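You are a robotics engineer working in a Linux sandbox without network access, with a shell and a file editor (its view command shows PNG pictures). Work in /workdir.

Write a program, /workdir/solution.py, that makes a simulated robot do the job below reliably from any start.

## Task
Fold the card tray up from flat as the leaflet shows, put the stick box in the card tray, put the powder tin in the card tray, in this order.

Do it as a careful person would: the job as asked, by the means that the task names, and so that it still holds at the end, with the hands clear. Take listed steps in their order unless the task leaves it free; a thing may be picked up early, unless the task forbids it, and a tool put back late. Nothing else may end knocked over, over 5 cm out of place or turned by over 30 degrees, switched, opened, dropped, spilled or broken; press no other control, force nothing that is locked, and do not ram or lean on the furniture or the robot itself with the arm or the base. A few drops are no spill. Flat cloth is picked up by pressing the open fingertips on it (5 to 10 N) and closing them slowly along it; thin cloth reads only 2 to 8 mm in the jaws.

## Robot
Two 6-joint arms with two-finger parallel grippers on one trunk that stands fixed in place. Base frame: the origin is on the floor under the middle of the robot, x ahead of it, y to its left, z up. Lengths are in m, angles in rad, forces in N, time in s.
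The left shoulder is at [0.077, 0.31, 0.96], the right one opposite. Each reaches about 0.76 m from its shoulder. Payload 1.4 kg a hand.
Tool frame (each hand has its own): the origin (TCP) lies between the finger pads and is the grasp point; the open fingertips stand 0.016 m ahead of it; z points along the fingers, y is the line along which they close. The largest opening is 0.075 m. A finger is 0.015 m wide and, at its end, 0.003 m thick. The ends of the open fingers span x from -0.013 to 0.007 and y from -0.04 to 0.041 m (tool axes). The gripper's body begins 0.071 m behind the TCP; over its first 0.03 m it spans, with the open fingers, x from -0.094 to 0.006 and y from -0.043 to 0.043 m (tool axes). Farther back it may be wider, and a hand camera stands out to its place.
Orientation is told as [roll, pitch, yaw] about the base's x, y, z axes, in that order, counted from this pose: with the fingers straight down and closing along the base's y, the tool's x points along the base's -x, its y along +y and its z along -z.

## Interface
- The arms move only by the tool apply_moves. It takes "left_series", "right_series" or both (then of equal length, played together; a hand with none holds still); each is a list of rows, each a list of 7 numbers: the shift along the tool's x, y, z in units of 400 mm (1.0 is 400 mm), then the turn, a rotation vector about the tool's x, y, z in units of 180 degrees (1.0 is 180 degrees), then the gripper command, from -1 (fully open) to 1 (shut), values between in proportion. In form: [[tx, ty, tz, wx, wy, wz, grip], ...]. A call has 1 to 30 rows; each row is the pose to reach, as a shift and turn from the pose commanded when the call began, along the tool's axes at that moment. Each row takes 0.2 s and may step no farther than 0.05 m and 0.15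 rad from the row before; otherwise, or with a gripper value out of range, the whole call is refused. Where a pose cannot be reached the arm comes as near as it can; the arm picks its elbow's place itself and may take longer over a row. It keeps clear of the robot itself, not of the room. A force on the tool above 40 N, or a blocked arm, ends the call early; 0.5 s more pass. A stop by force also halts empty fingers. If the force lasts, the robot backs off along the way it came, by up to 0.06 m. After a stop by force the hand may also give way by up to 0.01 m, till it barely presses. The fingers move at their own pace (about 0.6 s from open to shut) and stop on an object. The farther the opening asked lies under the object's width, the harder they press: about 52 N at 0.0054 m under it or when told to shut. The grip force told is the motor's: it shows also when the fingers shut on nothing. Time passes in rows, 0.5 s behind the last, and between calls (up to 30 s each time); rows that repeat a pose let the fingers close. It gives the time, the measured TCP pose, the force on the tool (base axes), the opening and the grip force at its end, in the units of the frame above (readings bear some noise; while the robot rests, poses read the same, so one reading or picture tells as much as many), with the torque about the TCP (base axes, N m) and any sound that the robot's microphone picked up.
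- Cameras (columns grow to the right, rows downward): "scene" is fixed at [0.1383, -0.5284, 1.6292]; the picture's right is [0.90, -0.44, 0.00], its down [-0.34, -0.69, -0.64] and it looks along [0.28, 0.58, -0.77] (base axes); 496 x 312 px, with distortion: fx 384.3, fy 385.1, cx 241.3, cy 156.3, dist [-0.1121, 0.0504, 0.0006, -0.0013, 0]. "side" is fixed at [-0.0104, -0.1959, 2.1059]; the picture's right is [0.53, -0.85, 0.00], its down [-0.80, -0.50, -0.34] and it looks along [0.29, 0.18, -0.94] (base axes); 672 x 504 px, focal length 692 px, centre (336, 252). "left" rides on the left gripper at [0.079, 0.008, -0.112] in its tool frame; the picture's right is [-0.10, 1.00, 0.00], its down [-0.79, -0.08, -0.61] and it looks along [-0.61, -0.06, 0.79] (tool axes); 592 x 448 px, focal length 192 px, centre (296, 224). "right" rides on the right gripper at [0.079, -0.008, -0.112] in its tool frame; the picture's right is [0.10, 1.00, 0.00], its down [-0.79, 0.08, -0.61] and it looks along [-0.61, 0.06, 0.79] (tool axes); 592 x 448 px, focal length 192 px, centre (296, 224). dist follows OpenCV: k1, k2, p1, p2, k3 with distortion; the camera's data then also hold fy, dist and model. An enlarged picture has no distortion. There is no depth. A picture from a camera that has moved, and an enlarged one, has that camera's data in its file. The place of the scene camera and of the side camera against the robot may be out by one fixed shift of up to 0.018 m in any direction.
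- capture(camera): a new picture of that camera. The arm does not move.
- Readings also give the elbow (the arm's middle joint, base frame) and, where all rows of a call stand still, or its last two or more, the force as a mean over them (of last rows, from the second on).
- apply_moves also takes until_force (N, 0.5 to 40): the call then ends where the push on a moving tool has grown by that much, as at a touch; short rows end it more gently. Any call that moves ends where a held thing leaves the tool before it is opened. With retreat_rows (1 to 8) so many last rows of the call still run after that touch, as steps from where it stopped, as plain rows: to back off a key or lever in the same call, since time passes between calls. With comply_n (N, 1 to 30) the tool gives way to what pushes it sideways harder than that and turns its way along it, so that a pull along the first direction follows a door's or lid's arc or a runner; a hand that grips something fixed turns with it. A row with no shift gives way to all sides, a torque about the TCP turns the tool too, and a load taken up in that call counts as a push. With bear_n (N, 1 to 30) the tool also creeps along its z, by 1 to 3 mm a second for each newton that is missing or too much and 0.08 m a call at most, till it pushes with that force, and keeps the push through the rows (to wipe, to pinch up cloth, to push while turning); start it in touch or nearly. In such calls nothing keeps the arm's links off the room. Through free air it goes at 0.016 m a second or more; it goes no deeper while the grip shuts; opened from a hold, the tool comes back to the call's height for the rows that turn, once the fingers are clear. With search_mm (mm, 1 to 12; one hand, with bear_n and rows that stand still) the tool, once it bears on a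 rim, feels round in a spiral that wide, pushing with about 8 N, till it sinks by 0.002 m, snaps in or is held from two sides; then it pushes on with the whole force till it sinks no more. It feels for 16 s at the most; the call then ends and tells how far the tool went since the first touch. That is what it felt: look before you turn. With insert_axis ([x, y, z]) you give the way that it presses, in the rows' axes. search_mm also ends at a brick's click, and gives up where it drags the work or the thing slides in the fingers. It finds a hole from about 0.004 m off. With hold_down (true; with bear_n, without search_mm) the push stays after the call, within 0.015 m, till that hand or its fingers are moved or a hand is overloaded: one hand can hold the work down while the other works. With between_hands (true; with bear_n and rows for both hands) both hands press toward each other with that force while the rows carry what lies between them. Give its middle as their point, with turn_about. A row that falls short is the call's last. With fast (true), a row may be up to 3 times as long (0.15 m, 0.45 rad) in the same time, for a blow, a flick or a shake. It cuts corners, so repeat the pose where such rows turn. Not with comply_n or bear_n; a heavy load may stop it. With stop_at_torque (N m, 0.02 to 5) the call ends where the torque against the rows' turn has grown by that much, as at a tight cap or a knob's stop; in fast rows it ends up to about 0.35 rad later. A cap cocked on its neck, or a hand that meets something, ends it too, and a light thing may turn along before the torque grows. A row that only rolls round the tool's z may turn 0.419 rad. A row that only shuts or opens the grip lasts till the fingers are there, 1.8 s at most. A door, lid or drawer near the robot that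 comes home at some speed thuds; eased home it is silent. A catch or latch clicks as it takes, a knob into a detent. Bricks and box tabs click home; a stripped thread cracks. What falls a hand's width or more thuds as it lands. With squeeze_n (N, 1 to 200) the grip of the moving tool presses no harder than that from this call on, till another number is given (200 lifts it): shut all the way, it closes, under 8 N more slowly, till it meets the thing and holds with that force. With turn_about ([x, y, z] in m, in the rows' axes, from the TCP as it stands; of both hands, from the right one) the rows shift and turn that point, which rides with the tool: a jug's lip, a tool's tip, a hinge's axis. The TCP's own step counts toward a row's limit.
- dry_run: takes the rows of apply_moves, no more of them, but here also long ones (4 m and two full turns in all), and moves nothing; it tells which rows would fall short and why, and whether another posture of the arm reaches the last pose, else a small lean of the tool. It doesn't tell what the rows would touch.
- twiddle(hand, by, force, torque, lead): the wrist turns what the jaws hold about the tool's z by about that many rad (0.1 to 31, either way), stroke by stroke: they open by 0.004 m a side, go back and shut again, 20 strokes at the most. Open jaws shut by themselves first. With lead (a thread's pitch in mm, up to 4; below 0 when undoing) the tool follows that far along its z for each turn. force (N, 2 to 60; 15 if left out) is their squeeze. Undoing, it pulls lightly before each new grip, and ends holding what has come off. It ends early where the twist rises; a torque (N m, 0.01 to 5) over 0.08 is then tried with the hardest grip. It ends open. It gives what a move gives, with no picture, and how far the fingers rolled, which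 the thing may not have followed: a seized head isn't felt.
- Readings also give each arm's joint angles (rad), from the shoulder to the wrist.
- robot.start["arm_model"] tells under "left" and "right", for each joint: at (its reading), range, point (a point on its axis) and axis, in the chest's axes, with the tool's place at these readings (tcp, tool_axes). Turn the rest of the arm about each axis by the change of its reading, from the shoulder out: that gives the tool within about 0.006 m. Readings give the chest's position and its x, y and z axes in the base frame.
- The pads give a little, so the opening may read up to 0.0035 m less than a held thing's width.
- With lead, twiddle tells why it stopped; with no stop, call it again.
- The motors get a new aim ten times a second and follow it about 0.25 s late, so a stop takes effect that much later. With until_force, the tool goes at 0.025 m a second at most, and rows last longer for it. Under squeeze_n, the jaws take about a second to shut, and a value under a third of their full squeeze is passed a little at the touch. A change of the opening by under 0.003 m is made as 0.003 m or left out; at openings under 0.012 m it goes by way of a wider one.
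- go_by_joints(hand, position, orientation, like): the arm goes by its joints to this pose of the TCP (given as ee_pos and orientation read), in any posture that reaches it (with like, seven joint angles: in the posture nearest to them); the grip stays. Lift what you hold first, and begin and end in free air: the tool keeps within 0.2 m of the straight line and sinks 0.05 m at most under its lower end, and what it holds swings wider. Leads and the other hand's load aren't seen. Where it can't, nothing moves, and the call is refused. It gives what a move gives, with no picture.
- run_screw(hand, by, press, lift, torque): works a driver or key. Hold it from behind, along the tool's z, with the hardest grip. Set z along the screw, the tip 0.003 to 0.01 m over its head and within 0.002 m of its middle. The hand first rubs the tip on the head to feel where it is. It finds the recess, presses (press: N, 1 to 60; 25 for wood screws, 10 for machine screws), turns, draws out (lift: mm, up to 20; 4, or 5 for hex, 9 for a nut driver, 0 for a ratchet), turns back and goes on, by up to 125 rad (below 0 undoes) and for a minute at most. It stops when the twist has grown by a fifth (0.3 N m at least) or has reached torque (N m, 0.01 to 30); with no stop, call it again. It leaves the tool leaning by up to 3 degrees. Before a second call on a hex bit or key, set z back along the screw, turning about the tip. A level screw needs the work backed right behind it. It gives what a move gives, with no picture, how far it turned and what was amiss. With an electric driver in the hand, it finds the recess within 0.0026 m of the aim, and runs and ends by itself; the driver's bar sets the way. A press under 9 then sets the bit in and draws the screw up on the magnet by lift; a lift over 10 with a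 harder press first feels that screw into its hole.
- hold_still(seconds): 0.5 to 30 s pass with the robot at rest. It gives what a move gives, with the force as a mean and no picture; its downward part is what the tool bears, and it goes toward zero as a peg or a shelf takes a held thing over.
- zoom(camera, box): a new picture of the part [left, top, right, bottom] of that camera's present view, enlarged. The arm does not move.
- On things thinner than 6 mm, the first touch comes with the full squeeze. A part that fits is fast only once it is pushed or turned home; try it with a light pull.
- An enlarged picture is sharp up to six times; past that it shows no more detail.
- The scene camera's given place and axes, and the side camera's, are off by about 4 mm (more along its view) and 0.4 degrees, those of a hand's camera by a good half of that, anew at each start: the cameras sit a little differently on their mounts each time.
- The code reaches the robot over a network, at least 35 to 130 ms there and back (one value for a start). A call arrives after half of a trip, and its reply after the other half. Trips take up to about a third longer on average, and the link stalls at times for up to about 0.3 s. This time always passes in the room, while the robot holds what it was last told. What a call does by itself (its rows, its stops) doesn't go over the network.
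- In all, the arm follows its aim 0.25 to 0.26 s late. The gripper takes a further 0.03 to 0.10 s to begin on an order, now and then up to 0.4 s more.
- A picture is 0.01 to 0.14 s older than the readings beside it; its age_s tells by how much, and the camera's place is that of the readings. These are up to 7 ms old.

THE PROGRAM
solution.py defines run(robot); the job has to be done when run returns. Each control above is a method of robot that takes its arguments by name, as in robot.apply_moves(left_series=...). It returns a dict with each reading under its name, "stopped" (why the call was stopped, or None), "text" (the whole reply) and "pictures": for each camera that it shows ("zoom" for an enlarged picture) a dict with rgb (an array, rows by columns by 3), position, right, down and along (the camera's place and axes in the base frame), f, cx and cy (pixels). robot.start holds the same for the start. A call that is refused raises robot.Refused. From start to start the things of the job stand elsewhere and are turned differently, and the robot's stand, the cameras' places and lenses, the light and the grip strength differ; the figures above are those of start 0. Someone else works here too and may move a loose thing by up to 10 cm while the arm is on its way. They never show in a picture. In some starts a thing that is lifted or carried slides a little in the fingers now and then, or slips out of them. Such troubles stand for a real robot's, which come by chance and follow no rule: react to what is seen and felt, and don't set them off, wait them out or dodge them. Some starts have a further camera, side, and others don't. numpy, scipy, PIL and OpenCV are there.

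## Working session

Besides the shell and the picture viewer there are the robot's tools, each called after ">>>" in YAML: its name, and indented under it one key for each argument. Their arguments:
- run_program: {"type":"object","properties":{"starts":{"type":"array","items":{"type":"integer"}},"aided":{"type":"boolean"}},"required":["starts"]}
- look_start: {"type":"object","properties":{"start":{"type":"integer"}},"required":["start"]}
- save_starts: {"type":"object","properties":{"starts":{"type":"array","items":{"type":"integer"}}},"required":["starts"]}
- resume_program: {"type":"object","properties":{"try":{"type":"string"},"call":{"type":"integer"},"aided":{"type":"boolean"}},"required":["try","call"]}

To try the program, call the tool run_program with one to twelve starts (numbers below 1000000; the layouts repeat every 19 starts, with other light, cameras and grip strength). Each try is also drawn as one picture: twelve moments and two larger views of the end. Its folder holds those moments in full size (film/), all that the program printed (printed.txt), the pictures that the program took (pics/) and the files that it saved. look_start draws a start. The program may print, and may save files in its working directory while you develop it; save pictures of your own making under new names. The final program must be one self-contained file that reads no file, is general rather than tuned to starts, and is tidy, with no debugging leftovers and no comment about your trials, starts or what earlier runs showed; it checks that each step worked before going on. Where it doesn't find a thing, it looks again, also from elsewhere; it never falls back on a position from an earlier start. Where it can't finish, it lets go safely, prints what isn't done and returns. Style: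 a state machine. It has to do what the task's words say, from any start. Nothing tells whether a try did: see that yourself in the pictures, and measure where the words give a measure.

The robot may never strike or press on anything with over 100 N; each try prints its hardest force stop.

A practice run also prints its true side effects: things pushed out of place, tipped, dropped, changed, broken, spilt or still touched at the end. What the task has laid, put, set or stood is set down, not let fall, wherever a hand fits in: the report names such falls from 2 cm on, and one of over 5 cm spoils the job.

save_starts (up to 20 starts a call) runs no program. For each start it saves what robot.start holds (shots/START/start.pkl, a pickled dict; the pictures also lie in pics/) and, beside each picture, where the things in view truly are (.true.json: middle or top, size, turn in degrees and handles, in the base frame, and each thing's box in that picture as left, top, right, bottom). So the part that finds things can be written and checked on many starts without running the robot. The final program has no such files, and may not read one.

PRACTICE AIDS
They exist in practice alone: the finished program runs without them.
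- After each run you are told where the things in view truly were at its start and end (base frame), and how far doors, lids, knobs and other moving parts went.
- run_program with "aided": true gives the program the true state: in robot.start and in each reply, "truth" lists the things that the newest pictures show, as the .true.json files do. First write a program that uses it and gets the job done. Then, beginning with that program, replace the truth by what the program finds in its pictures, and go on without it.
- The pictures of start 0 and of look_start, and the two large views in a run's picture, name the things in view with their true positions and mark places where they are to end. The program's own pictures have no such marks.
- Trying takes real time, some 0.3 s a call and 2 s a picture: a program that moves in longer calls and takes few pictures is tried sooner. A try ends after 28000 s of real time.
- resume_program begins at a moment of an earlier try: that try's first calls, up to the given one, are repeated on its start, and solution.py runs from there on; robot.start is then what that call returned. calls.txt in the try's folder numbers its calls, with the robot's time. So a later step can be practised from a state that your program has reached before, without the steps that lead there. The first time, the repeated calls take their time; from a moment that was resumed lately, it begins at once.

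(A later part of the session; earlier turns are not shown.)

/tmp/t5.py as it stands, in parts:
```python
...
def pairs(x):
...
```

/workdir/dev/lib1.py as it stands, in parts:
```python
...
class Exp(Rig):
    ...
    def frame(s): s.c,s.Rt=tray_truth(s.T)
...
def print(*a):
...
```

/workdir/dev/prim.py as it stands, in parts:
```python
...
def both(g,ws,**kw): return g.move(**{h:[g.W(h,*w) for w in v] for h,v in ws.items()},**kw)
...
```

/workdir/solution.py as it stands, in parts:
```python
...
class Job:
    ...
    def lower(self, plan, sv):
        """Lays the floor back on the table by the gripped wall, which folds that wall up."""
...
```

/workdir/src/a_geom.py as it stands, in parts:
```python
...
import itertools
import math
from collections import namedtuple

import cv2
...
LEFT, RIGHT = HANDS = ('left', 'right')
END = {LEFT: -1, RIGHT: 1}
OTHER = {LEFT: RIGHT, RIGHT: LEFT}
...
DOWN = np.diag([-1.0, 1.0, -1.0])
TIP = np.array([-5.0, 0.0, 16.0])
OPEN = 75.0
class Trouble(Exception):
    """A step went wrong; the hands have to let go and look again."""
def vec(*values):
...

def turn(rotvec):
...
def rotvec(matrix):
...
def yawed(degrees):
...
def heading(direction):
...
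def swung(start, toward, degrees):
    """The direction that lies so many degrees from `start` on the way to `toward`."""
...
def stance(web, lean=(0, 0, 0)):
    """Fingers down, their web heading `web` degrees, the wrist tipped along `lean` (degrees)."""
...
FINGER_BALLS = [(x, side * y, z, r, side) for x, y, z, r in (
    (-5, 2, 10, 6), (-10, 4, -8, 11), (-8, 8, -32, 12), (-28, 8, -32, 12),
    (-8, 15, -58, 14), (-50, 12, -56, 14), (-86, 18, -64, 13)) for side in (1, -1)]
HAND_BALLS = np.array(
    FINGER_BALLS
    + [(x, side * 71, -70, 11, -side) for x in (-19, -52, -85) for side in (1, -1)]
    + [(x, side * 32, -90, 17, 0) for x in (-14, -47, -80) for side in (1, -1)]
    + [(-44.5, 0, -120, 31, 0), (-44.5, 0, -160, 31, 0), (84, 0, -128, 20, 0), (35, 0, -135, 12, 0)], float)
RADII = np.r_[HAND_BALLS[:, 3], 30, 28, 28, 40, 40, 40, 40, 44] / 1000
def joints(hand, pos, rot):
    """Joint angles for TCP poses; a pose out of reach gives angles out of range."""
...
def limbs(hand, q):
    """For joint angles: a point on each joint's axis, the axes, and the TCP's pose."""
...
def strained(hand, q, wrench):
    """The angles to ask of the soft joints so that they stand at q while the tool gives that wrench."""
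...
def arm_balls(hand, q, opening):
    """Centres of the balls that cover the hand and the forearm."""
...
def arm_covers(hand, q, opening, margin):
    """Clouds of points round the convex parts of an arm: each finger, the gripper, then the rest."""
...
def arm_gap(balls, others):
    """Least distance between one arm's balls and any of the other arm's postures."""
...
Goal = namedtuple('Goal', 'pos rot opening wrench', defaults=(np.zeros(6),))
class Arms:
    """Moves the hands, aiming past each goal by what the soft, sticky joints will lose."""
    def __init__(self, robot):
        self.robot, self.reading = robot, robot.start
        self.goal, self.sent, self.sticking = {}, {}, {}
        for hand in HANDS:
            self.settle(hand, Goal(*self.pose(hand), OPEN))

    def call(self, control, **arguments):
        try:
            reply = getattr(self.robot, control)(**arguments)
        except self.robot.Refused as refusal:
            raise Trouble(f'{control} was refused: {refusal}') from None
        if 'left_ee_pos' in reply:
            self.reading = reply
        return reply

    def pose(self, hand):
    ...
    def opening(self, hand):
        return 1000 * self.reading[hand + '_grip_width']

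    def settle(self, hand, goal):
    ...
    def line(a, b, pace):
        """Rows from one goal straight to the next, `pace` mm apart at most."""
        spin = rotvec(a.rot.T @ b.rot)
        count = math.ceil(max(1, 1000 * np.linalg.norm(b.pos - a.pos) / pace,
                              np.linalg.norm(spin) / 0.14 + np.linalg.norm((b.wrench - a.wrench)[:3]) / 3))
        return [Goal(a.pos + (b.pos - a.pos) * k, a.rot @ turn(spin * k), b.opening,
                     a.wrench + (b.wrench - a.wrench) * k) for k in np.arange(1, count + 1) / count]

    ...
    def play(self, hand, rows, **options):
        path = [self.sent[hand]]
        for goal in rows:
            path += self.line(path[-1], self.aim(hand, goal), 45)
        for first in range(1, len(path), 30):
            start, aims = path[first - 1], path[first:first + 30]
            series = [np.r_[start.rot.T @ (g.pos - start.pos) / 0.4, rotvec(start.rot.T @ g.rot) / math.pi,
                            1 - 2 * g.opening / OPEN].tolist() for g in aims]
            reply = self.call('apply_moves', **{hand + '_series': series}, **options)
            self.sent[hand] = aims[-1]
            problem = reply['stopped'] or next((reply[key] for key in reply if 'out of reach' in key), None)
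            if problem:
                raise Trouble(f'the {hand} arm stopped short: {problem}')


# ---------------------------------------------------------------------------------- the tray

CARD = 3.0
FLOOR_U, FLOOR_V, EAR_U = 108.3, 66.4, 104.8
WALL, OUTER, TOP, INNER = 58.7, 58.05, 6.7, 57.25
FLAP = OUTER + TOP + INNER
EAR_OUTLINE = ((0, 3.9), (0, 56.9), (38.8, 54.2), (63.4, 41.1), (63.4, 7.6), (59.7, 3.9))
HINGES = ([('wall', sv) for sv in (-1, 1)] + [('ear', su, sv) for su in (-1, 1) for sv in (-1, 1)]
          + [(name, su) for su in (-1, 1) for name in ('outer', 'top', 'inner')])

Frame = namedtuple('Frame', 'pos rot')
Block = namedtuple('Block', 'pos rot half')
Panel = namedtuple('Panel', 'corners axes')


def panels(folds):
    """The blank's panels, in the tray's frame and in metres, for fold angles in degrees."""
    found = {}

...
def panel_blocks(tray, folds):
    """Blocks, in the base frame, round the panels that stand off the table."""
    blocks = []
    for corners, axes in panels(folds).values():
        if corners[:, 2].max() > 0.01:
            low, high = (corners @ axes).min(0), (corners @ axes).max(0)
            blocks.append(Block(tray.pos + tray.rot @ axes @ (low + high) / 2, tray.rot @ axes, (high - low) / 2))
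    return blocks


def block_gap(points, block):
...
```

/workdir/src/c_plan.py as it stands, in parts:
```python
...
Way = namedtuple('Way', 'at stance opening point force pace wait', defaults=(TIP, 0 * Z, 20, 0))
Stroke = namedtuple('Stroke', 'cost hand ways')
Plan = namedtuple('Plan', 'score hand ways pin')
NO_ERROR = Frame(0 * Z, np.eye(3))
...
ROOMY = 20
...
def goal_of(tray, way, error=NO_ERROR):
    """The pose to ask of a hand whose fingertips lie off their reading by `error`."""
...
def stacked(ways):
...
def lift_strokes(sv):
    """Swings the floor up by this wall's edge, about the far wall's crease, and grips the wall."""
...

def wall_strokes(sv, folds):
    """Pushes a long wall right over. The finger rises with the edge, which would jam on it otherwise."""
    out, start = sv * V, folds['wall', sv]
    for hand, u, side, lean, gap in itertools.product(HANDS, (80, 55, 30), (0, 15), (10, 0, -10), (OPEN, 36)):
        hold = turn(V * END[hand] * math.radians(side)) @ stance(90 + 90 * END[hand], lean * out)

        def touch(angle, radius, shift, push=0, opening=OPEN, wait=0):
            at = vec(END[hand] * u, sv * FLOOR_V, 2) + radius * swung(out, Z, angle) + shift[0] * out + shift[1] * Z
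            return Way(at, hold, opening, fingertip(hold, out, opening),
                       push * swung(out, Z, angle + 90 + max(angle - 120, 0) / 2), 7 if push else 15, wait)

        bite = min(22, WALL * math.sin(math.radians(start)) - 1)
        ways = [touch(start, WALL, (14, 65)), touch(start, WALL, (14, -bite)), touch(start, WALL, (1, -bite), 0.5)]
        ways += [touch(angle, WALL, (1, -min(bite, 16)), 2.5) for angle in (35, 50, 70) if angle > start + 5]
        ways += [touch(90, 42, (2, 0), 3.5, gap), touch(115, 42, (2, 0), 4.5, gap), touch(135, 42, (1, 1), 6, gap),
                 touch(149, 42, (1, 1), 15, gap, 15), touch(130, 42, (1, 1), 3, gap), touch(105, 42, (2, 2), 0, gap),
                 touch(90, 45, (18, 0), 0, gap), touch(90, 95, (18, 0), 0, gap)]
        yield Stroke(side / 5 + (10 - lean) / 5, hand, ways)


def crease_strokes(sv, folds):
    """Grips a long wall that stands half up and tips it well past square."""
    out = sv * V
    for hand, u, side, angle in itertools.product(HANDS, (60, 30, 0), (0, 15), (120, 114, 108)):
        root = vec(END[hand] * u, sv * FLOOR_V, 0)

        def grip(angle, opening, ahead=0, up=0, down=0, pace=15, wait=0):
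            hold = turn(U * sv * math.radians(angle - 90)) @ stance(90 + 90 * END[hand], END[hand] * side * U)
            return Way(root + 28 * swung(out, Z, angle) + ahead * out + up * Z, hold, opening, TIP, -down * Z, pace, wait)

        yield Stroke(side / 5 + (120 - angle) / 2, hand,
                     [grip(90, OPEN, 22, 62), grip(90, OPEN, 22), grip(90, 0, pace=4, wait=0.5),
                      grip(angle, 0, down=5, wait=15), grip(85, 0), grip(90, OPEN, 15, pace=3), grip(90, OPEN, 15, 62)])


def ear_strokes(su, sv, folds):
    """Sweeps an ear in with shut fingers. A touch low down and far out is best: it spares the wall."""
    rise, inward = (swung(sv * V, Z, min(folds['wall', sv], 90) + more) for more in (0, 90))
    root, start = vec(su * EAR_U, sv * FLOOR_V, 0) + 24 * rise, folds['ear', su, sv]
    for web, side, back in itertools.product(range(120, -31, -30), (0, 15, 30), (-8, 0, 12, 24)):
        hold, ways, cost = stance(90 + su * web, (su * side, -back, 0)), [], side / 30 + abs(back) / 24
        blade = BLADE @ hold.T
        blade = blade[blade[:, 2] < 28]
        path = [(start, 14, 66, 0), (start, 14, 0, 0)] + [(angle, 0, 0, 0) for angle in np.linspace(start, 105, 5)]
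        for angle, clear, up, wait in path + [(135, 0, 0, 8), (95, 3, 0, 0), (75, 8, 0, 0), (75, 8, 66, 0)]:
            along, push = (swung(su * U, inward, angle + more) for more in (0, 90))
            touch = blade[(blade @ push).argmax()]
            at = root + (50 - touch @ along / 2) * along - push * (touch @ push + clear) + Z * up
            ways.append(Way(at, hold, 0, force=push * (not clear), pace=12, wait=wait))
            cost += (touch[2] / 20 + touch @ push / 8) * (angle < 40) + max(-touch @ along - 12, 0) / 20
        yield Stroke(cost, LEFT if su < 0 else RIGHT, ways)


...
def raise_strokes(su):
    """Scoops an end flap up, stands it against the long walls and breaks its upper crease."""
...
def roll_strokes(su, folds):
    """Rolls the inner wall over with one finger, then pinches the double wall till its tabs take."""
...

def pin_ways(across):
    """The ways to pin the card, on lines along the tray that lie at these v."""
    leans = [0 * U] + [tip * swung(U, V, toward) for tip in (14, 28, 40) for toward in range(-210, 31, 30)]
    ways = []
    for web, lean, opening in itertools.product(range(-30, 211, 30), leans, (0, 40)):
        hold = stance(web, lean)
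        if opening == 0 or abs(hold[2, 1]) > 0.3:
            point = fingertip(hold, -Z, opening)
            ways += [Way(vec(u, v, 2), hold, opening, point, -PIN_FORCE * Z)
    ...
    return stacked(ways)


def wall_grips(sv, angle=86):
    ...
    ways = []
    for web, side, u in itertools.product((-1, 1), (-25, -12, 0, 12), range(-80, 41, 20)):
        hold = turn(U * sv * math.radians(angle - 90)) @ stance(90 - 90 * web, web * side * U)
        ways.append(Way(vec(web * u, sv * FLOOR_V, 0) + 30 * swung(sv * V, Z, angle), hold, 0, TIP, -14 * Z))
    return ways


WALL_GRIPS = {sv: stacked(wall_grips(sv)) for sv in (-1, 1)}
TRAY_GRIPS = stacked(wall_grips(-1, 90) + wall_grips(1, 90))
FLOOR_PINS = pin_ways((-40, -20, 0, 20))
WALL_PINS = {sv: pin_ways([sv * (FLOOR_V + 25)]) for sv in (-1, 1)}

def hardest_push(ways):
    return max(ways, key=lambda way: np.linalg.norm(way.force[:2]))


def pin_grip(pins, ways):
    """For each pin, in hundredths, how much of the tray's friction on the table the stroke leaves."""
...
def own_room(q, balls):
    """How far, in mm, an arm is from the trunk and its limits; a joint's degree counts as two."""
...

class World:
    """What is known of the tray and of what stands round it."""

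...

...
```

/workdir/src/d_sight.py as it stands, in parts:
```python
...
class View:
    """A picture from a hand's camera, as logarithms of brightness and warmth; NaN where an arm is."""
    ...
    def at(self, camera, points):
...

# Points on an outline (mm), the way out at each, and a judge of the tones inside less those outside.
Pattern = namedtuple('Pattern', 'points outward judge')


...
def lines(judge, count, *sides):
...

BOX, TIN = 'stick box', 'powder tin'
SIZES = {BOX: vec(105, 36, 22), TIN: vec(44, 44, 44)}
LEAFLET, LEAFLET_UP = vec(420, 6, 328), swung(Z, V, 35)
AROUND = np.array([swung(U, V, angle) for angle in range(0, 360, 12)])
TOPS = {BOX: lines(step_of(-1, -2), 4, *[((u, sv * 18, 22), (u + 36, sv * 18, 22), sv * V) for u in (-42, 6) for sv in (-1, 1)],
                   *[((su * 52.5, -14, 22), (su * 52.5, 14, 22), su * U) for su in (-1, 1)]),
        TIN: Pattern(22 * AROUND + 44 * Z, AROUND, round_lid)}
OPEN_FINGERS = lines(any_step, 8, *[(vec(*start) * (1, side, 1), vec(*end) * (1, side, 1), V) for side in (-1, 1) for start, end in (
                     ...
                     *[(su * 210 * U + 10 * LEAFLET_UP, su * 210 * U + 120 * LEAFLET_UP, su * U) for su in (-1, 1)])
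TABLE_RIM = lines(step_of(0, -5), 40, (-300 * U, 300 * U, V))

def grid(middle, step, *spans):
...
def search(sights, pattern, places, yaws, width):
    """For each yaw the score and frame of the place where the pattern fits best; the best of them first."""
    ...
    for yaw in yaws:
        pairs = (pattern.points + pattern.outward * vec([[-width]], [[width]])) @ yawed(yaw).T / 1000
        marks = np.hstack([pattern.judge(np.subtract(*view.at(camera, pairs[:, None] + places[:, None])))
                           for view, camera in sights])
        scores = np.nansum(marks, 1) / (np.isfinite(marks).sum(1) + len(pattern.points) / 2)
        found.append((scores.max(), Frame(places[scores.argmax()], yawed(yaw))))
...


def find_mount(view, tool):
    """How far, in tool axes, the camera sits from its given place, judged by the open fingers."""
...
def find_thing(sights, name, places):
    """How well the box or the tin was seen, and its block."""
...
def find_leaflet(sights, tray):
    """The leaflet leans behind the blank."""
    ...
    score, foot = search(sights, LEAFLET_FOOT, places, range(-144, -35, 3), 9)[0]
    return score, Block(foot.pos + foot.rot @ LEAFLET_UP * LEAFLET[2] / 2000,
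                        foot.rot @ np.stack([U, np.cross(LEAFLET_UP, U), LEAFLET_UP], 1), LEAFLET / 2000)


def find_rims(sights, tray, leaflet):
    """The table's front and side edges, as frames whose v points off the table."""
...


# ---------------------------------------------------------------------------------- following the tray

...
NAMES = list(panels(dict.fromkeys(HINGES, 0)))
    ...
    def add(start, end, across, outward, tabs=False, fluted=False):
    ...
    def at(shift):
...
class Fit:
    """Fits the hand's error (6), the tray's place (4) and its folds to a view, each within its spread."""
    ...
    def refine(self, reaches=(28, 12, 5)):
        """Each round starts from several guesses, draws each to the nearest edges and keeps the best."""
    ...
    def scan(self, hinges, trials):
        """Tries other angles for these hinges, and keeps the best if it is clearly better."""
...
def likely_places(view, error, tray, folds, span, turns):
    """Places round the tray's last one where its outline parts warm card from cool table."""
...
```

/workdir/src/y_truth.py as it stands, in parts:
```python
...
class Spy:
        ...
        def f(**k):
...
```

```bash
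cd /workdir && cp -r src dev/src_ctx5 && python3 - <<'E'
import re
s=open('src/a_geom.py').read()
s=s.replace("import math\nfrom collections import namedtuple","import math\nimport re\nfrom collections import Counter, namedtuple")
s=s.replace("np.linalg.norm(spin) / 0.14 + np","np.linalg.norm(spin) / min(0.14, pace / 90) + np")
a=s.index("            self.sent[hand] = aims[-1]"); b=s.index("# ---------------------------------------------------------------------------------- the tray")
s=s[:a]+'''            self.sent[hand] = aims[-1]
            misses = re.findall(r'short by ([\\d.]+) m and ([\\d.]+) rad', reply['text'])
            if reply['stopped'] or any(float(shift) > 0.006 or float(spin) > 0.12 for shift, spin in misses):
                for each in HANDS:
                    self.settle(each, Goal(*self.pose(each), self.opening(each) * (self.sent[each].opening > 0)))
                raise Trouble(f'the {hand} arm stopped short: {reply["stopped"] or "out of reach"}')

    def nudge(self, hand, shift=0 * Z, opening=None, pace=15):
        """Stops pushing and moves by `shift` mm."""
        goal = self.goal[hand]
        to = Goal(goal.pos + shift / 1000, goal.rot, goal.opening if opening is None else opening)
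        self.play(hand, self.line(goal, to, pace))

    def anchor(self, hand):
        """Rows are relative to a command that stops and releases can shift; this sets it again."""
        pos, rot = self.sent[hand][:2]
        self.call('go_by_joints', hand=hand, position=pos.tolist(), like=self.reading[hand + '_joint angles'],
                  orientation=Rotation.from_matrix(rot @ DOWN).as_euler('xyz').tolist())

    def holds(self, hand):
        return self.goal[hand].opening == 0 and self.opening(hand) > 0.8


'''+s[b:]
s=s.replace("        self.goal, self.sent, self.sticking = {}, {}, {}\n","        self.goal, self.sent, self.sticking = {}, {}, {}\n        self.clicks = 0\n")
s=s.replace("            self.reading = reply\n","            self.reading = reply\n        self.clicks += str(reply.get('heard')).count('click')\n")
s=s.replace("return 1000 * self.reading[hand + '_grip_width']","return min(max(1000 * self.reading[hand + '_grip_width'], 0), OPEN)")
open('src/a_geom.py','w').write(s)

s=open('src/c_plan.py').read()
a=s.index("def crease_strokes"); b=s.index("def ear_strokes"); s=s[:a]+s[b:]
s=s.replace('''def wall_strokes(''','''def lifted_floor(tray, sv):
    """The block that the blank fills at the top of the lift."""
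    rot = tray.rot @ turn(sv * U * math.radians(52))
    return Block(tray.pos + sv * (0.1 * rot[:, 1] - FLOOR_V / 1000 * tray.rot[:, 1]), rot, vec(0.234, 0.07, 0.002))


def drag_strokes(folds):
    """Grips a long wall, to move the tray by it."""
    for hand, sv, u, side in itertools.product(HANDS, (-1, 1), (0, 45), (0, 15, 30)):
        grip = Way(vec(END[hand] * u, sv * FLOOR_V, 24), stance(90 + 90 * END[hand], END[hand] * side * U), 0, pace=3, wait=0.5)
        ways = [Way(grip.at + 22 * sv * V + up * Z, grip.stance, OPEN) for up in (66, 0)]
        yield Stroke(side / 5 + u / 20 + abs(folds['wall', sv] - 90) / 2, hand, ways + [grip])


def wall_strokes(''')
s=s.replace('''def pin_ways(''','''def seat_strokes(su):
    """Presses on a double wall's ridge with both fingertips, which drives its tabs home."""
    hand = LEFT if su < 0 else RIGHT
    for side in (0, 12):
        ridge = Way(vec(su * 104, 0, 62), stance(90 + 90 * su, su * side * U), 40, pace=2)
        above, near = (ridge._replace(at=ridge.at + up * Z, pace=15) for up in (40, 10))
        yield Stroke(side / 3, hand, [above, near, ridge, ridge._replace(force=-26 * Z, wait=6), ridge, above])


def carry_strokes(name, start, end):
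    """Takes the box or the tin from one frame to another: four ways to pick it up, four to set it down."""
    headings = range(0, 360, 180 if name == BOX else 30)
    for hand, web, pitch, roll in itertools.product(HANDS, headings, (0, -15, 15, -30, -45), (0, -15, 15)[:3 if name == BOX else 1]):
        pitched = turn(V * math.radians(pitch))
        hold = start.rot @ yawed(web) @ turn(U * math.radians(roll)) @ pitched @ DOWN
        point, wide = TIP - (7 if name == BOX else 14) * Z, OPEN - abs(roll)
        middle, loose = Z * (SIZES[name][2] / 2 + 1 + abs(roll) / 4), SIZES[name][1] + 16
        ways = [Way(start.pos + middle + up * Z, hold, opening, point, pace=pace, wait=wait)
                for up, opening, pace, wait in ((75, OPEN, 20, 0), (0, wide, 8, 0.5), (0, 0, 8, 1), (95, 0, 10, 0))]
        for end_web in headings[::1 if name == BOX else 3]:
            hold, down = end.rot @ yawed(end_web) @ pitched @ DOWN, end.pos + middle
            yield Stroke(abs(pitch) / 5 + abs(roll) / 2, hand, ways + [
                Way(down + 95 * Z, hold, 0, point), Way(down + 12 * Z, hold, 0, point, pace=10),
                Way(down, hold, 0, point, -2 * Z, 2), Way(down, hold, loose, point, wait=1),
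                Way(down + 95 * Z, hold, loose, point, pace=10)])


def pin_ways(''')
s=s.replace("range(-80, 41, 20)):\n        hold = turn(U * sv * math.radians(angle","range(-70, 41, 20)):\n        hold = turn(U * sv * math.radians(angle")
a=s.index("class World:")
s=s[:a]+'''def between(start, end, share):
    return Frame(start.pos + (end.pos - start.pos) * share, start.rot @ turn(rotvec(start.rot.T @ end.rot) * share))


def footprint(name, place):
    return place.pos[..., None, :] + TOPS[name].points * (1, 1, 0) @ place.rot.T / 1000


class World:
    """What is known of the tray and of what stands round it."""

    def __init__(self):
        self.tray = self.bench = None
        self.folds = dict.fromkeys(HINGES, 0.0)
        self.things, self.rims = {}, []

    def on_table(self, points):
        """How far inside the table's edges these points are."""
        return np.min([1 + 0 * points[..., 0]] + [(rim.pos - points) @ rim.rot[:, 1] for rim in self.rims], 0)

    def before_leaflet(self, points):
        leaflet = self.things[LEAFLET]
        return block_gap(points, Block(leaflet.pos + 0.3 * leaflet.rot[:, 1], leaflet.rot, leaflet.half + 0.3 * V))

    def in_tray(self, place):
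        """A place on the table, in the tray's frame."""
        return Frame((place.pos - self.tray.pos) @ self.tray.rot * (1000, 1000, 0), self.tray.rot.T @ place.rot)

    def packed(self, name):
        corners = (footprint(name, self.things[name]) - self.tray.pos) @ self.tray.rot
        return (abs(corners[:, :2]) < (0.105, 0.07)).all()

    def off_bench(self):
        """How far, in mm, the tray's ends are from where it is best worked on."""
        return 1000 * max(math.dist(*(f.pos + 0.15 * su * f.rot[:, 0] for f in (self.tray, self.bench))) for su in (-1, 1))

    def out_of_the_way(self, points, bench):
        """The gap from these points to the blank on its way to the bench, and to the fingers at its ends."""
        blocks = [Block(*between(self.tray, bench, share), half) for share in (0.35, 0.7, 1)
                  for half in (vec(0.234, 0.066, 1), vec(0.162, 0.122, 1))]
        blocks.append(Block(bench.pos + 0.02 * bench.rot[:, 1], bench.rot, vec(0.28, 0.04, 1)))
        return np.min([block_gap(points, block) for block in blocks], (0, -1))

    def choose_bench(self):
        """The place for folding: square before the robot, on the table, and clear of other things."""
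        def cost(bench):
            def ring(u, v):
                return bench.pos + grid(0 * Z, 1, 1, 1, 0) * (u, v, 0) @ bench.rot.T

            awkward = np.r_[(bench.pos[:2] - (0.385, 0)) / (0.035, 0.05), heading(bench.rot[:, 1]) / 12,
                            min(self.on_table(ring(0.11, 0.085)).min(), 0) / 0.004,
                            min(self.before_leaflet(ring(0.16, 0.125)).min() - 0.03, 0) / 0.006]
            gaps = [self.out_of_the_way(footprint(name, self.things[name]), bench) for name in SIZES]
            return awkward @ awkward + 2 * sum(gap < 0.012 for gap in gaps)

        places = grid(vec(0.41, 0, self.tray.pos[2]), 0.015, 0.09, 0.12, 0)
        self.bench = min((Frame(pos, yawed(yaw)) for pos in places for yaw in range(-114, -65, 6)), key=cost)

    def free_place(self, name):
        """The nearest place on the table where this thing is out of the way."""
        thing, other = self.things[name], self.things[TIN if name == BOX else BOX]
        places, found = grid(thing.pos, 0.01, 0.35, 0.2, 0), []
        for yaw in range(-90, 90, 15) if name == BOX else [0]:
            points = footprint(name, Frame(places, yawed(yaw) @ thing.rot))
            room = np.min([self.out_of_the_way(points, self.bench), self.on_table(points).min(-1) - 0.005,
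                           block_gap(points, Block(*self.tray, vec(0.234, 0.125, 1))).min(-1) + 0.01,
                           self.before_leaflet(points).min(-1) - 0.03, block_gap(points, other).min(-1) - 0.03,
                           places[:, 0] - 0.25, 0.62 - places[:, 0]], 0)
            scores = np.minimum(room, 0.03) - np.linalg.norm(places - thing.pos, axis=1) / 30 - abs(yaw) / 30000
            found.append((scores.max(), Frame(places[scores.argmax()], yawed(yaw) @ thing.rot)))
        return max(found, key=lambda entry: entry[0])[1]

    def postures(self, hand, ways, obstacles):
        """The room that the arm has at each way, and its balls there, as it stands and as it is aimed."""
        goal = goal_of(self.tray, ways)
        q = joints(hand, goal.pos, goal.rot)
        q = np.stack([q, strained(hand, q, goal.wrench)])
        balls = arm_balls(hand, q, goal.opening)
        return np.minimum(self.room(q[0], balls[0], obstacles), own_room(q[1], balls[1])), balls

    def obstacles(self, touched=()):
        """Blocks to keep clear of, each with the first ball that has to, and a gap that it is let off."""
        blocks = self.things | panel_blocks(self.tray, self.folds)
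        return [(block, len(FINGER_BALLS) * (name in touched), 0.01 * (name in self.folds)) for name, block in blocks.items()]

    def room(self, q, balls, obstacles):
        """How freely an arm stands, in mm."""
        gaps = [(balls[..., 2] - RADII - self.tray.pos[2])[..., 8:]]
        gaps += [(block_gap(balls, block) - RADII + slack)[..., first:] for block, first, slack in obstacles]
        return np.minimum(1000 * np.concatenate(gaps, -1).min(-1), own_room(q, balls))

    def plan(self, strokes, pins=None, swept=(), touched=HINGES, held=None):
        """The stroke, and the place for the other hand to pin the tray, that leave most room."""
        ranked, obstacles = [], self.obstacles(touched)
        for cost, hand, ways in strokes:
            room, balls = self.postures(hand, stacked(ways), obstacles)
            pressed = [self.tray.pos + self.tray.rot @ way.at / 1000 for way in ways if way.at[2] < 0]
            ranked.append((min(room.min(), ROOMY, *(1000 * self.on_table(point) for point in pressed)), cost, hand, ways, balls))
        ranked.sort(key=lambda entry: entry[1] - entry[0])
        if pins is None:
            room, cost, hand, ways, _ = ranked[0]
            return Plan(room - cost, room, hand, ways, None)
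        best, known = Plan(-math.inf, None, None, None, None), {}
        pins = pins._replace(force=pins.force - hardest_push(ways).force * vec(1, 1, 0) / 2)
        costs = 8 * np.linalg.norm(pins.stance[:, :2, 2], axis=1) + np.abs(pins.at - pins.at.mean(0)) @ vec(0.025, 0.07, 0)
        costs -= 8 * same_hold(pins, held) if held else 0
        obstacles = self.obstacles(HINGES[:2] if pins.at[0, 2] > 20 else ()) + [(block, 0, 0.01) for block in swept]
        for room, cost, hand, ways, balls in ranked[:12]:
            if room - cost - costs.min() <= best.score:
                break
            if hand not in known:
                known[hand] = self.postures(OTHER[hand], pins, obstacles)
            free, pinning = known[hand]
            nearest = balls[1, np.argmax(END[hand] * balls[1, :, :len(HAND_BALLS), 1].mean(-1))]
            free = np.min([np.minimum(free, room), pin_grip(pins, ways) / 2, 1000 * arm_gap(pinning[0], nearest),
                           END[hand] * (hardest_push(ways).at[0] - pins.at[:, 0]),
                           1000 * self.on_table(self.tray.pos + pins.at @ self.tray.rot.T / 1000)], 0)
            order = np.argsort(costs - free)
            for some in np.array_split(order, len(order) // 40)[:40]:
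                if free[some[0]] - costs[some[0]] - cost <= best.score:
                    break
                rooms = np.minimum(free[some], 1000 * arm_gap(pinning[:, some], balls).min(0))
                pick = np.argmax(rooms - costs[some])
                if rooms[pick] - costs[some[pick]] - cost > best.score:
                    pin = Way(*(field[some[pick]] for field in pins))
                    best = Plan(rooms[pick] - costs[some[pick]] - cost, rooms[pick], hand, ways, pin)
        return best


'''
s=s.replace("'score hand ways pin'","'score room hand ways pin'")
s=s.replace('''def hardest_push(''','''def same_hold(pins, pin):
    return (abs(pins.at - pin.at) < 4).all(-1) & (abs(pins.stance - pin.stance) < 0.1).all((-1, -2)) & (pins.opening == pin.opening)


def hardest_push(''')
open('src/c_plan.py','w').write(s)

s=open('src/a_geom.py').read()
s=s.replace("    blocks = []\n    for corners, axes in panels(folds).values():","    blocks = {}\n    for name, (corners, axes) in panels(folds).items():").replace("blocks.append(Block(tray.pos + tray.rot @ axes @ (low + high) / 2, tray.rot @ axes, (high - low) / 2))","blocks[name] = Block(tray.pos + tray.rot @ axes @ (low + high) / 2, tray.rot @ axes, (high - low) / 2)")
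open('src/a_geom.py','w').write(s)

s=open('src/d_sight.py').read()
s=s.replace('''# Points on an outline (mm), the way out at each, and a judge of the tones inside less those outside.
Pattern = namedtuple('Pattern', 'points outward judge')''','''# Points on an outline (mm), the way out at each, and a judge of the tones inside less those outside.
# Where the outline faces the camera, it lies `drop` mm lower.
Pattern = namedtuple('Pattern', 'points outward judge drop', defaults=(0,))''')
s=s.replace("su * U) for su in (-1, 1)]),\n        TIN: Pattern(22 * AROUND + 44 * Z, AROUND, round_lid)}","su * U) for su in (-1, 1)])._replace(drop=22),\n        TIN: Pattern(22 * AROUND + 44 * Z, AROUND, round_lid, np.repeat([0, 44], 30))}")
s=s.replace("range(0, 360, 12)","range(0, 720, 12)")
s=s.replace('''        pairs = (pattern.points + pattern.outward * vec([[-width]], [[width]])) @ yawed(yaw).T / 1000
        marks = np.hstack([pattern.judge(np.subtract(*view.at(camera, pairs[:, None] + places[:, None])))
                           for view, camera in sights])
''','''        points, outward = places[:, None] + pattern.points @ yawed(yaw).T / 1000, pattern.outward @ yawed(yaw).T / 1000
        marks = []
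        for view, camera in sights:
            rim = points - (pattern.drop * (((camera.pos - points) * outward).sum(-1) > 0))[..., None] * Z / 1000
            marks.append(pattern.judge(view.at(camera, rim - width * outward) - view.at(camera, rim + width * outward)))
        marks = np.hstack(marks)
''')
s=s.replace("BOX, TIN = 'stick box', 'powder tin'\nSIZES = {BOX: vec(105, 36, 22), TIN: vec(44, 44, 44)}\nLEAFLET, LEAFLET_UP","BOX, TIN, LEAFLET = 'stick box', 'powder tin', 'leaflet'\nSIZES = {BOX: vec(105, 36, 22), TIN: vec(44, 44, 44)}\nLEAFLET_SIZE, LEAFLET_UP")
s=s.replace("LEAFLET[2]","LEAFLET_SIZE[2]").replace("LEAFLET / 2000","LEAFLET_SIZE / 2000")
a=s.index("def find_rims"); b=s.index("# ---------------------------------------------------------------------------------- following")
s=s[:a]+'''def find_rims(sights, tray):
    """Those of the table's front and side edges that are in sight, as frames whose v points off the table."""
    def rim(yaw):
        return search(sights, TABLE_RIM, tray.pos + np.outer(np.arange(0.08, 0.7, 0.005), yawed(yaw) @ V), [yaw], 6)[0]

    tables = [[rim(yaw + side) for side in (0, 90, 180)] for yaw in range(-50, 51)]
    return [frame for score, frame in max(tables, key=lambda table: sum(score for score, _ in table)) if score > 0.15]


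'''+s[b:]
s+='''class Eyes:
    """Keeps the world, and each hand's error against its readings, up to date from the hands' cameras."""

    LEAST_DOUBT = vec(1.5, 1.5, 1.5, 0.6, 0.6, 0.6, 1.5, 1.5, 0.2, 0.6, *[2] * len(HINGES))
    ADRIFT = vec(3, 3, 3, 1.5, 1.5, 1.5, 15, 15, 0, 5, *[5] * len(HINGES))

    def __init__(self, arms, world):
        self.arms, self.world = arms, world
        self.error, self.mount = dict.fromkeys(HANDS, NO_ERROR), {}
        self.hand_doubt = dict.fromkeys(HANDS, vec(6, 6, 6, 3, 3, 3))
        self.tray_doubt, self.unseen = vec(30, 30, 10, 8, *[0] * len(HINGES)), set()

    def view(self, hand):
        arms = self.arms
        picture, tool = arms.call('capture', camera=hand)['pictures'][hand], Frame(*arms.pose(hand))
        tip = tool.pos + tool.rot @ TIP / 1000
        if hand not in self.mount:
            self.mount[hand] = find_mount(View(picture, tip), tool)
        own, other = (arm_covers(each, joints(each, *arms.pose(each)), arms.opening(each), margin)
                      for each, margin in ((hand, 0.006), (OTHER[hand], 0.008)))
        return View(picture, tip, tool.rot @ self.mount[hand], own[:4] + other)

    def expect(self, folds=(), slide=4):
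        """Notes what a stroke should have done, and that it may have slid the tray by so many mm."""
        self.world.folds.update(folds)
        self.unseen.update(folds)
        self.tray_doubt = np.maximum(self.tray_doubt, [slide, slide, 0, slide / 3] + [8 if hinge in folds else 3 for hinge in HINGES])

    def look(self, hand):
        """Finds the tray anew. Gives the view and its camera's true place."""
        world, view, error = self.world, self.view(hand), self.error[hand]
        spread = np.maximum(np.r_[self.hand_doubt[hand], self.tray_doubt], self.LEAST_DOUBT)

        def fits(places):
            return [Fit(view, error, place, world.folds, np.maximum(spread, self.ADRIFT)).refine() for place in places]

        if world.tray is None:
            rivals = fits(likely_places(view, error, Frame(WITHIN_REACH, yawed(-90)), world.folds, 0.28, 48))
            fit = max(rivals, key=lambda rival: rival.score)
        else:
            fit = Fit(view, error, world.tray, world.folds, spread).refine()
            lost = fit.found.mean() < 0.75 or self.tray_doubt[0] > 10
            rivals = fits([world.tray] + (likely_places(view, error, world.tray, world.folds, 0.13, 24) if lost else []))
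            fit = max([fit] + [rival for rival in rivals if rival.score > fit.score + 3], key=lambda rival: rival.score)
        fit = self.find_folds(fit)
        if fit.found.mean() < 0.5:
            raise Trouble(f'the {hand} camera does not find the tray')
        self.error[hand], world.tray, world.folds = fit.state()
        self.hand_doubt[hand], self.tray_doubt = fit.doubt[:6], fit.doubt[6:]
        self.unseen = {hinge for hinge in self.unseen if fit.found[fit.panel == NAMES.index(hinge)].sum() < 7}
        return view, view.camera(self.error[hand])

    def find_folds(self, fit):
        for hinge in HINGES[:6]:
            if hinge in self.unseen or fit.lost(hinge):
                fit = fit.scan([hinge], range(-15 * (hinge[0] == 'ear'), 112, 3))
            elif hinge[0] == 'wall' and fit.folds[hinge] > 50:
                fit = fit.scan([hinge], fit.folds[hinge] + np.arange(-12, 13, 3))
        for flap in (HINGES[6:9], HINGES[9:]):
            if flap[0] in self.unseen or fit.lost(*flap):
                fit = fit.scan(flap, [(outer, bend / 2, bend / 2) for outer in range(0, 91, 5) for bend in range(0, 181, 10)])
        return fit

    def locate(self, name, sights, span):
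        """Finds the box or the tin within `span` of where it was, or of the tray. Tells whether it did."""
        world = self.world
        middle = world.things.get(name, world.tray).pos * (1, 1, 0) + world.tray.pos * Z
        places = grid(middle, 0.008 if name == BOX else 0.005, span, span, 0)
        free = (world.on_table(places) > -0.02) & (world.before_leaflet(places) > 0.01) & (abs(places[:, 0] - 0.52) < 0.34)
        if name == TIN:
            free &= block_gap(places, world.things[BOX]) > 0.015
        score, block = find_thing(sights, name, places[free])
        if score > CONVINCING[name]:
            world.things[name] = block
        return score > CONVINCING[name]


'''
s=s.replace("TABLE_RIM = lines(","CONVINCING = {BOX: 0.4, TIN: 0.25}\nWITHIN_REACH = vec(0.46, 0, 0.74)\nTABLE_RIM = lines(")
open('src/d_sight.py','w').write(s)
E
cat > src/e_job.py <<'E'
# ---------------------------------------------------------------------------------- the hands

class Hands:
    """Carries out plans: one hand pins or holds the tray while the other makes a stroke."""

    def __init__(self, arms, world, eyes):
        self.arms, self.world, self.eyes = arms, world, eyes
        self.holder = self.hold = None

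    def goal(self, hand, way):
        return goal_of(self.world.tray, way, self.eyes.error[hand])

    def move(self, hand, ways, **options):
        arms, rows = self.arms, []
        for number, way in enumerate(ways, 1):
            rows += arms.line(rows[-1] if rows else arms.goal[hand], self.goal(hand, way), way.pace)
            if way.wait or number == len(ways):
                arms.play(hand, rows, **options)
                rows = []
            if way.wait:
                arms.call('hold_still', seconds=way.wait)

    @staticmethod
    def parking(hand):
        return Goal(vec(0.28, -0.34 * END[hand], 0.94), stance(-30 * END[hand]), 0)

    def travel(self, hand, goal):
        """Through free air, by the joints: straight there if that is clear, else higher or by the parking place."""
        arms, obstacles = self.arms, self.world.obstacles()
        start, other = arms.goal[hand], arms.goal[OTHER[hand]]
        standing = arm_balls(OTHER[hand], joints(OTHER[hand], other.pos, other.rot), other.opening)
        raised = [g._replace(pos=g.pos + 0.04 * Z) for g in (start, goal)]
        park, routes = self.parking(hand), []
        for via in ([], raised, [park], [raised[0], park, raised[1]]):
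            knots = [joints(hand, g.pos, g.rot) for g in (start, *via, goal)]
            q = np.vstack([np.linspace(a, b, math.ceil(np.linalg.norm(b - a) / 0.07) + 2)[1:]
                           for a, b in zip(knots, knots[1:])])
            balls = arm_balls(hand, q, goal.opening)
            room = np.minimum(self.world.room(q, balls, obstacles), 1000 * arm_gap(balls, standing))
            routes.append((room.min(), q))
            if room.min() >= min(room[0], room[-1], ROOMY) - 2:
                break
        q = max(routes, key=lambda route: route[0])[1]
        arms.play(hand, [Goal(pos, rot, goal.opening) for pos, rot in zip(*limbs(hand, q)[2:])])

    def park(self, hand):
        if math.dist(self.arms.goal[hand].pos, self.parking(hand).pos) > 0.001:
            self.travel(hand, self.parking(hand))
            self.arms.anchor(hand)

    def let_go(self, hand, aside=0 * Z):
        """Eases off, opens if it holds something, rises clear of the walls and parks."""
        arms = self.arms
        if hand == self.holder:
            self.holder = self.hold = None
        arms.nudge(hand)
        if arms.holds(hand):
            arms.nudge(hand, aside, min(OPEN, arms.opening(hand) + 48 + 2 * np.linalg.norm(aside)), 4)
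            arms.call('hold_still', seconds=0.5)
        arms.nudge(hand, Z * max(0, 105 - 1000 * (arms.goal[hand].pos - self.world.tray.pos)[2]))
        self.park(hand)

    def unpin(self):
        if self.holder:
            self.let_go(self.holder)
            self.eyes.expect()

    def pin(self, hand, way):
        if hand != self.holder or not same_hold(way, self.hold):
            self.unpin()
            self.park(OTHER[hand])
            gripping = way.at[2] > 20
            light = way._replace(force=0 * Z, opening=50 if gripping else way.opening, pace=12)
            self.hover(hand, light._replace(at=way.at * vec(1, 1, 0) + 85 * Z))
            if gripping:
                self.move(hand, [light, light._replace(opening=0, wait=0.5)], squeeze_n=200)
                if not self.arms.holds(hand):
                    raise Trouble('the fingers missed the wall')
            else:
                self.move(hand, [light._replace(at=way.at + 12 * Z), light._replace(pace=2)])
            self.eyes.expect()
        self.holder, self.hold = hand, way
        self.move(hand, [way])

    def hover(self, hand, way):
        """Goes to a way in free air, and follows the tray till it is seen to lie as thought."""
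        for _ in range(3):
            self.travel(hand, self.goal(hand, way))
            self.eyes.look(hand)
            off = math.dist(self.goal(hand, way).pos, self.arms.goal[hand].pos)
            if off < 0.008:
                return
            if off > 0.025:
                break
        raise Trouble('the tray is not where it was')

    def begin(self, plan):
        """Pins the tray and brings the working hand to its stroke's second way. Gives that hand."""
        if plan.room < CRAMPED:
            raise Trouble('there is no room for the hands')
        if plan.pin:
            self.pin(OTHER[plan.hand], plan.pin)
        else:
            self.unpin()
            self.park(OTHER[plan.hand])
        self.hover(plan.hand, plan.ways[0])
        self.move(plan.hand, plan.ways[:2])
        self.eyes.look(plan.hand)
        return plan.hand

    def work(self, plan):
        self.move(self.begin(plan), plan.ways[2:])

    def check(self, hand, folds):
        """Looks from the parking place at what a stroke has done."""
        self.eyes.expect(folds)
        self.park(hand)
        self.eyes.look(hand)


# ---------------------------------------------------------------------------------- the job

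class Job:
    """A state machine: each state is a method, and what is seen after it decides on the next."""

    TRIES = 5

    def __init__(self, robot):
        self.arms, self.world = Arms(robot), World()
        self.eyes = Eyes(self.arms, self.world)
        self.hands = Hands(self.arms, self.world, self.eyes)
        self.seated = set()

    def run(self):
        state, visits = (self.survey,), Counter()
        while state and visits[state] < self.TRIES * (4 if state == (self.recover,) else 1):
            visits[state] += 1
            try:
                state[0](*state[1:])
                state = self.next_state()
            except Trouble as trouble:
                print(f'{state[0].__name__}: {trouble}')
                state = (self.recover,)
        self.finish()

    def next_state(self):
        world, folds = self.world, self.world.folds
        if world.bench is None:
            return self.survey,
        if not self.folded():
            for name in SIZES:
                if world.out_of_the_way(footprint(name, world.things[name]), world.bench) < 0.006:
                    return self.clear_away, name
            if min(folds['wall', -1], folds['wall', 1]) < 12:
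                return self.crease_walls,
            if world.off_bench() > 40:
                return self.move_tray,
        for sv in (-1, 1):
            if folds['wall', sv] < 74:
                return self.fold_wall, sv
        for su in (1, -1):
            if not self.latched(su):
                for sv in (-1, 1):
                    if folds['ear', su, sv] < 60:
                        return self.fold_ear, su, sv
                return (self.raise_end if folds['outer', su] < 30 else self.roll_end), su
            if su not in self.seated:
                return self.seat_end, su
        for name in SIZES:
            if not world.packed(name):
                return self.pack, name
        return None

    def latched(self, su):
        folds = self.world.folds
        return folds['outer', su] > 78 and folds['top', su] + folds['inner', su] > 160

    def folded(self):
        return self.latched(-1) and self.latched(1)

    def survey(self):
        """Finds the blank, the leaflet, the table's edges and the two things, and chooses where to fold."""
        arms, world, eyes = self.arms, self.world, self.eyes
        sights = []
        for pos, lean in LOOKOUTS:
            for hand in HANDS:
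                lookout = Goal(pos * (1, -END[hand], 1), stance(0, -lean * U), 0 if sights else OPEN)
                arms.play(hand, arms.line(arms.goal[hand], lookout, 30))
            sights += [eyes.look(hand) for hand in HANDS]
            if len(sights) > 2:
                world.things[LEAFLET], world.rims = find_leaflet(sights, world.tray)[1], find_rims(sights, world.tray)
                if all(eyes.locate(name, sights, 0.6) for name in SIZES):
                    return world.choose_bench()
        raise Trouble('the box or the tin is not to be seen')

    def clear_away(self, name):
        self.carry(name, lambda: self.world.in_tray(self.world.free_place(name)))

    def crease_walls(self):
        """Lifts the blank against one pinned wall and lays it down by the other, which creases both."""
        world, hands = self.world, self.hands
        plans = {sv: world.plan(lift_strokes(sv), WALL_PINS[-sv], [lifted_floor(world.tray, sv)]) for sv in (1, -1)}
        sv = max(plans, key=lambda side: plans[side].score)
        hand, grip = plans[sv].hand, plans[sv].ways[-1]._replace(force=0 * Z, wait=0)
        hands.work(plans[sv])
        self.eyes.expect({('wall', sv): 0, ('wall', -sv): 0})
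        if not self.arms.holds(hand):
            raise Trouble('the edge slipped off the finger')
        hands.unpin()
        hinge = vec(grip.at[0], -sv * FLOOR_V, 30)
        hands.move(hand, [grip._replace(at=hinge + 2 * FLOOR_V * swung(sv * V, Z, angle)) for angle in (35, 20, 0)])
        self.eyes.expect({('wall', sv): 90, ('wall', -sv): 25}, 15)
        self.drag(hand, sv, 50)

    def move_tray(self):
        plan = self.world.plan(drag_strokes(self.world.folds))
        sv = int(np.sign(plan.ways[-1].at[1]))
        rest = self.world.folds['wall', sv]
        self.hands.work(plan)
        self.eyes.expect({('wall', sv): 90}, 15)
        if not self.arms.holds(plan.hand):
            raise Trouble('the fingers missed the wall')
        self.drag(plan.hand, sv, rest)

    def drag(self, hand, sv, rest):
        """Slides the tray to the bench by the wall in this hand, which will spring back to `rest`."""
        arms, world, eyes = self.arms, self.world, self.eyes
        eyes.look(OTHER[hand])
        for _ in range(3):
            if world.off_bench() > 15:
                goal, spin = arms.goal[hand], world.bench.rot @ world.tray.rot.T
                to = Goal(goal.pos * Z + (world.bench.pos + spin @ (goal.pos - world.tray.pos)) * (1, 1, 0), spin @ goal.rot, 0)
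                world.tray = world.bench._replace(pos=world.bench.pos * (1, 1, 0) + world.tray.pos * Z)
                eyes.expect(slide=20)
                arms.play(hand, arms.line(goal, to, 8))
                eyes.look(OTHER[hand])
        self.hands.let_go(hand, (90 - rest) / 2.2 * sv * world.tray.rot[:, 1])
        self.hands.check(hand, {('wall', sv): rest})

    def fold_wall(self, sv):
        world = self.world
        swept = [block for angle in (90, 115, 145) for block in panel_blocks(world.tray, world.folds | {('wall', sv): angle}).values()]
        plan = world.plan(wall_strokes(sv, world.folds), FLOOR_PINS, swept)
        self.hands.work(plan)
        self.hands.check(plan.hand, {('wall', sv): 85, ('ear', -1, sv): -10, ('ear', 1, sv): -10})

    def fold_ear(self, su, sv):
        plan = self.world.plan(ear_strokes(su, sv, self.world.folds | {('wall', sv): 86}), WALL_GRIPS[sv], held=self.hands.hold)
        self.hands.work(plan)
        self.hands.check(plan.hand, {('ear', su, sv): 78})

    def raise_end(self, su):
        """The holding hand tips the tray a little, so that a finger gets under the flat end flap."""
        hands = self.hands
        plan = self.world.plan(raise_strokes(su), TRAY_GRIPS, held=hands.hold)
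        hand = hands.begin(plan)
        level, tip, pivot = plan.pin._replace(force=0 * Z, pace=6), turn(-su * V * math.radians(4)), -su * FLOOR_U * U
        hands.move(OTHER[hand], [level, level._replace(at=pivot + tip @ (level.at - pivot) + 12 * Z, stance=tip @ level.stance)])
        hands.move(hand, plan.ways[2:3])
        hands.move(OTHER[hand], [level, plan.pin])
        hands.move(hand, plan.ways[3:])
        hands.check(hand, {('outer', su): 50, ('top', su): 14, ('inner', su): 2})

    def roll_end(self, su):
        """After the pinch, the fingers slide down the double wall in a light grip, which sinks the tabs."""
        hands = self.hands
        plan = self.world.plan(roll_strokes(su, self.world.folds), TRAY_GRIPS, held=hands.hold)
        hand, pinch, clicks = plan.hand, plan.ways[-1]._replace(wait=0.5), self.arms.clicks
        self.seated.discard(su)
        hands.work(plan)
        hands.move(hand, [pinch, pinch._replace(force=-10 * Z), pinch._replace(force=-15 * Z)], squeeze_n=10)
        hands.let_go(hand)
        if self.arms.clicks > clicks:
            self.world.folds.update({('ear', su, -1): 90, ('ear', su, 1): 90})
        angles = (90, 82, 97) if self.arms.clicks > clicks else (52, 55, 60)
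        hands.check(hand, {(name, su): angle for name, angle in zip(('outer', 'top', 'inner'), angles)})

    def seat_end(self, su):
        plan = self.world.plan(seat_strokes(su))
        self.hands.work(plan)
        self.hands.check(plan.hand, {('top', su): 89, ('inner', su): 91})
        self.seated.add(su)

    def pack(self, name):
        self.carry(name, lambda: Frame(PACKED_AT[name], np.eye(3)))

    def carry(self, name, destination):
        """Picks a thing up once it is seen to lie under the hand, sets it down and looks for it there."""
        arms, world, eyes, hands = self.arms, self.world, self.eyes, self.hands
        hands.unpin()
        for _ in range(5):
            end = destination()
            plan = world.plan(carry_strokes(name, world.in_tray(world.things[name]), end), touched=[name])
            hand, above = plan.hand, hands.goal(plan.hand, plan.ways[0])
            if plan.room < CRAMPED:
                raise Trouble(f'the {name} is out of reach')
            if math.dist(above.pos, arms.goal[hand].pos) < 0.012:
                break
            hands.park(OTHER[hand])
            hands.travel(hand, above)
            self.seek(name, hand)
        else:
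            raise Trouble(f'the {name} does not stay in one place')
        hands.move(hand, plan.ways[:3], squeeze_n=GENTLE)
        if arms.opening(hand) < 15:
            raise Trouble(f'the fingers missed the {name}')
        hands.move(hand, plan.ways[3:4])
        hands.travel(hand, hands.goal(hand, plan.ways[4]))
        eyes.look(hand)
        thing = world.things[name]
        world.things[name] = Block(world.tray.pos + world.tray.rot @ end.pos / 1000 + thing.half * Z, world.tray.rot @ end.rot, thing.half)
        hands.move(hand, plan.ways[4:])
        self.seek(name, hand)
        hands.park(hand)

    def seek(self, name, hand):
        """Looks for a thing from where this hand is, then with both hands from the lookouts."""
        view = self.eyes.view(hand)
        if any(self.eyes.locate(name, [(view, view.camera(self.eyes.error[hand]))], span) for span in (0.025, 0.13)):
            return
        sights = []
        for (pos, lean), each in itertools.product(LOOKOUTS, (hand, OTHER[hand])):
            self.hands.travel(each, Goal(pos * (1, -END[each], 1), stance(0, -lean * U), 0))
            sights.append(self.eyes.look(each))
            if len(sights) > 1 and self.eyes.locate(name, sights, 0.5):
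                return
        raise Trouble(f'the {name} is not to be seen')

    def recover(self):
        """Frees both hands, the working one first, and looks at the tray afresh."""
        if self.world.bench is not None:
            for hand in sorted(HANDS, key=lambda each: each == self.hands.holder):
                self.hands.let_go(hand)
            self.eyes.expect({} if self.folded() else self.world.folds, 15)
            for hand in HANDS:
                self.eyes.look(hand)

    def finish(self):
        undone = [f'the {name} is not in the tray' for name in SIZES if name not in self.world.things or not self.world.packed(name)]
        undone = ['the tray is not folded'] * (not self.folded()) + undone
        print('Not done: ' + '; '.join(undone) if undone else 'Done.')


def run(robot):
    Job(robot).run()
E
python3 - <<'E'
s=open('/workdir/src/e_job.py').read()
s=s.replace('''class Hands:''','''LOOKOUTS = (vec(0.27, 0.17, 1.0), 0), (vec(0.3, 0.17, 1.07), 25), (vec(0.34, 0.36, 1.02), 25)
PACKED_AT = {BOX: vec(-28, 0, CARD), TIN: vec(58, 0, CARD)}
GENTLE = 10
CRAMPED = -12


class Hands:''',1)
open('/workdir/src/e_job.py','w').write(s)
E
```

```text
(no output)
```

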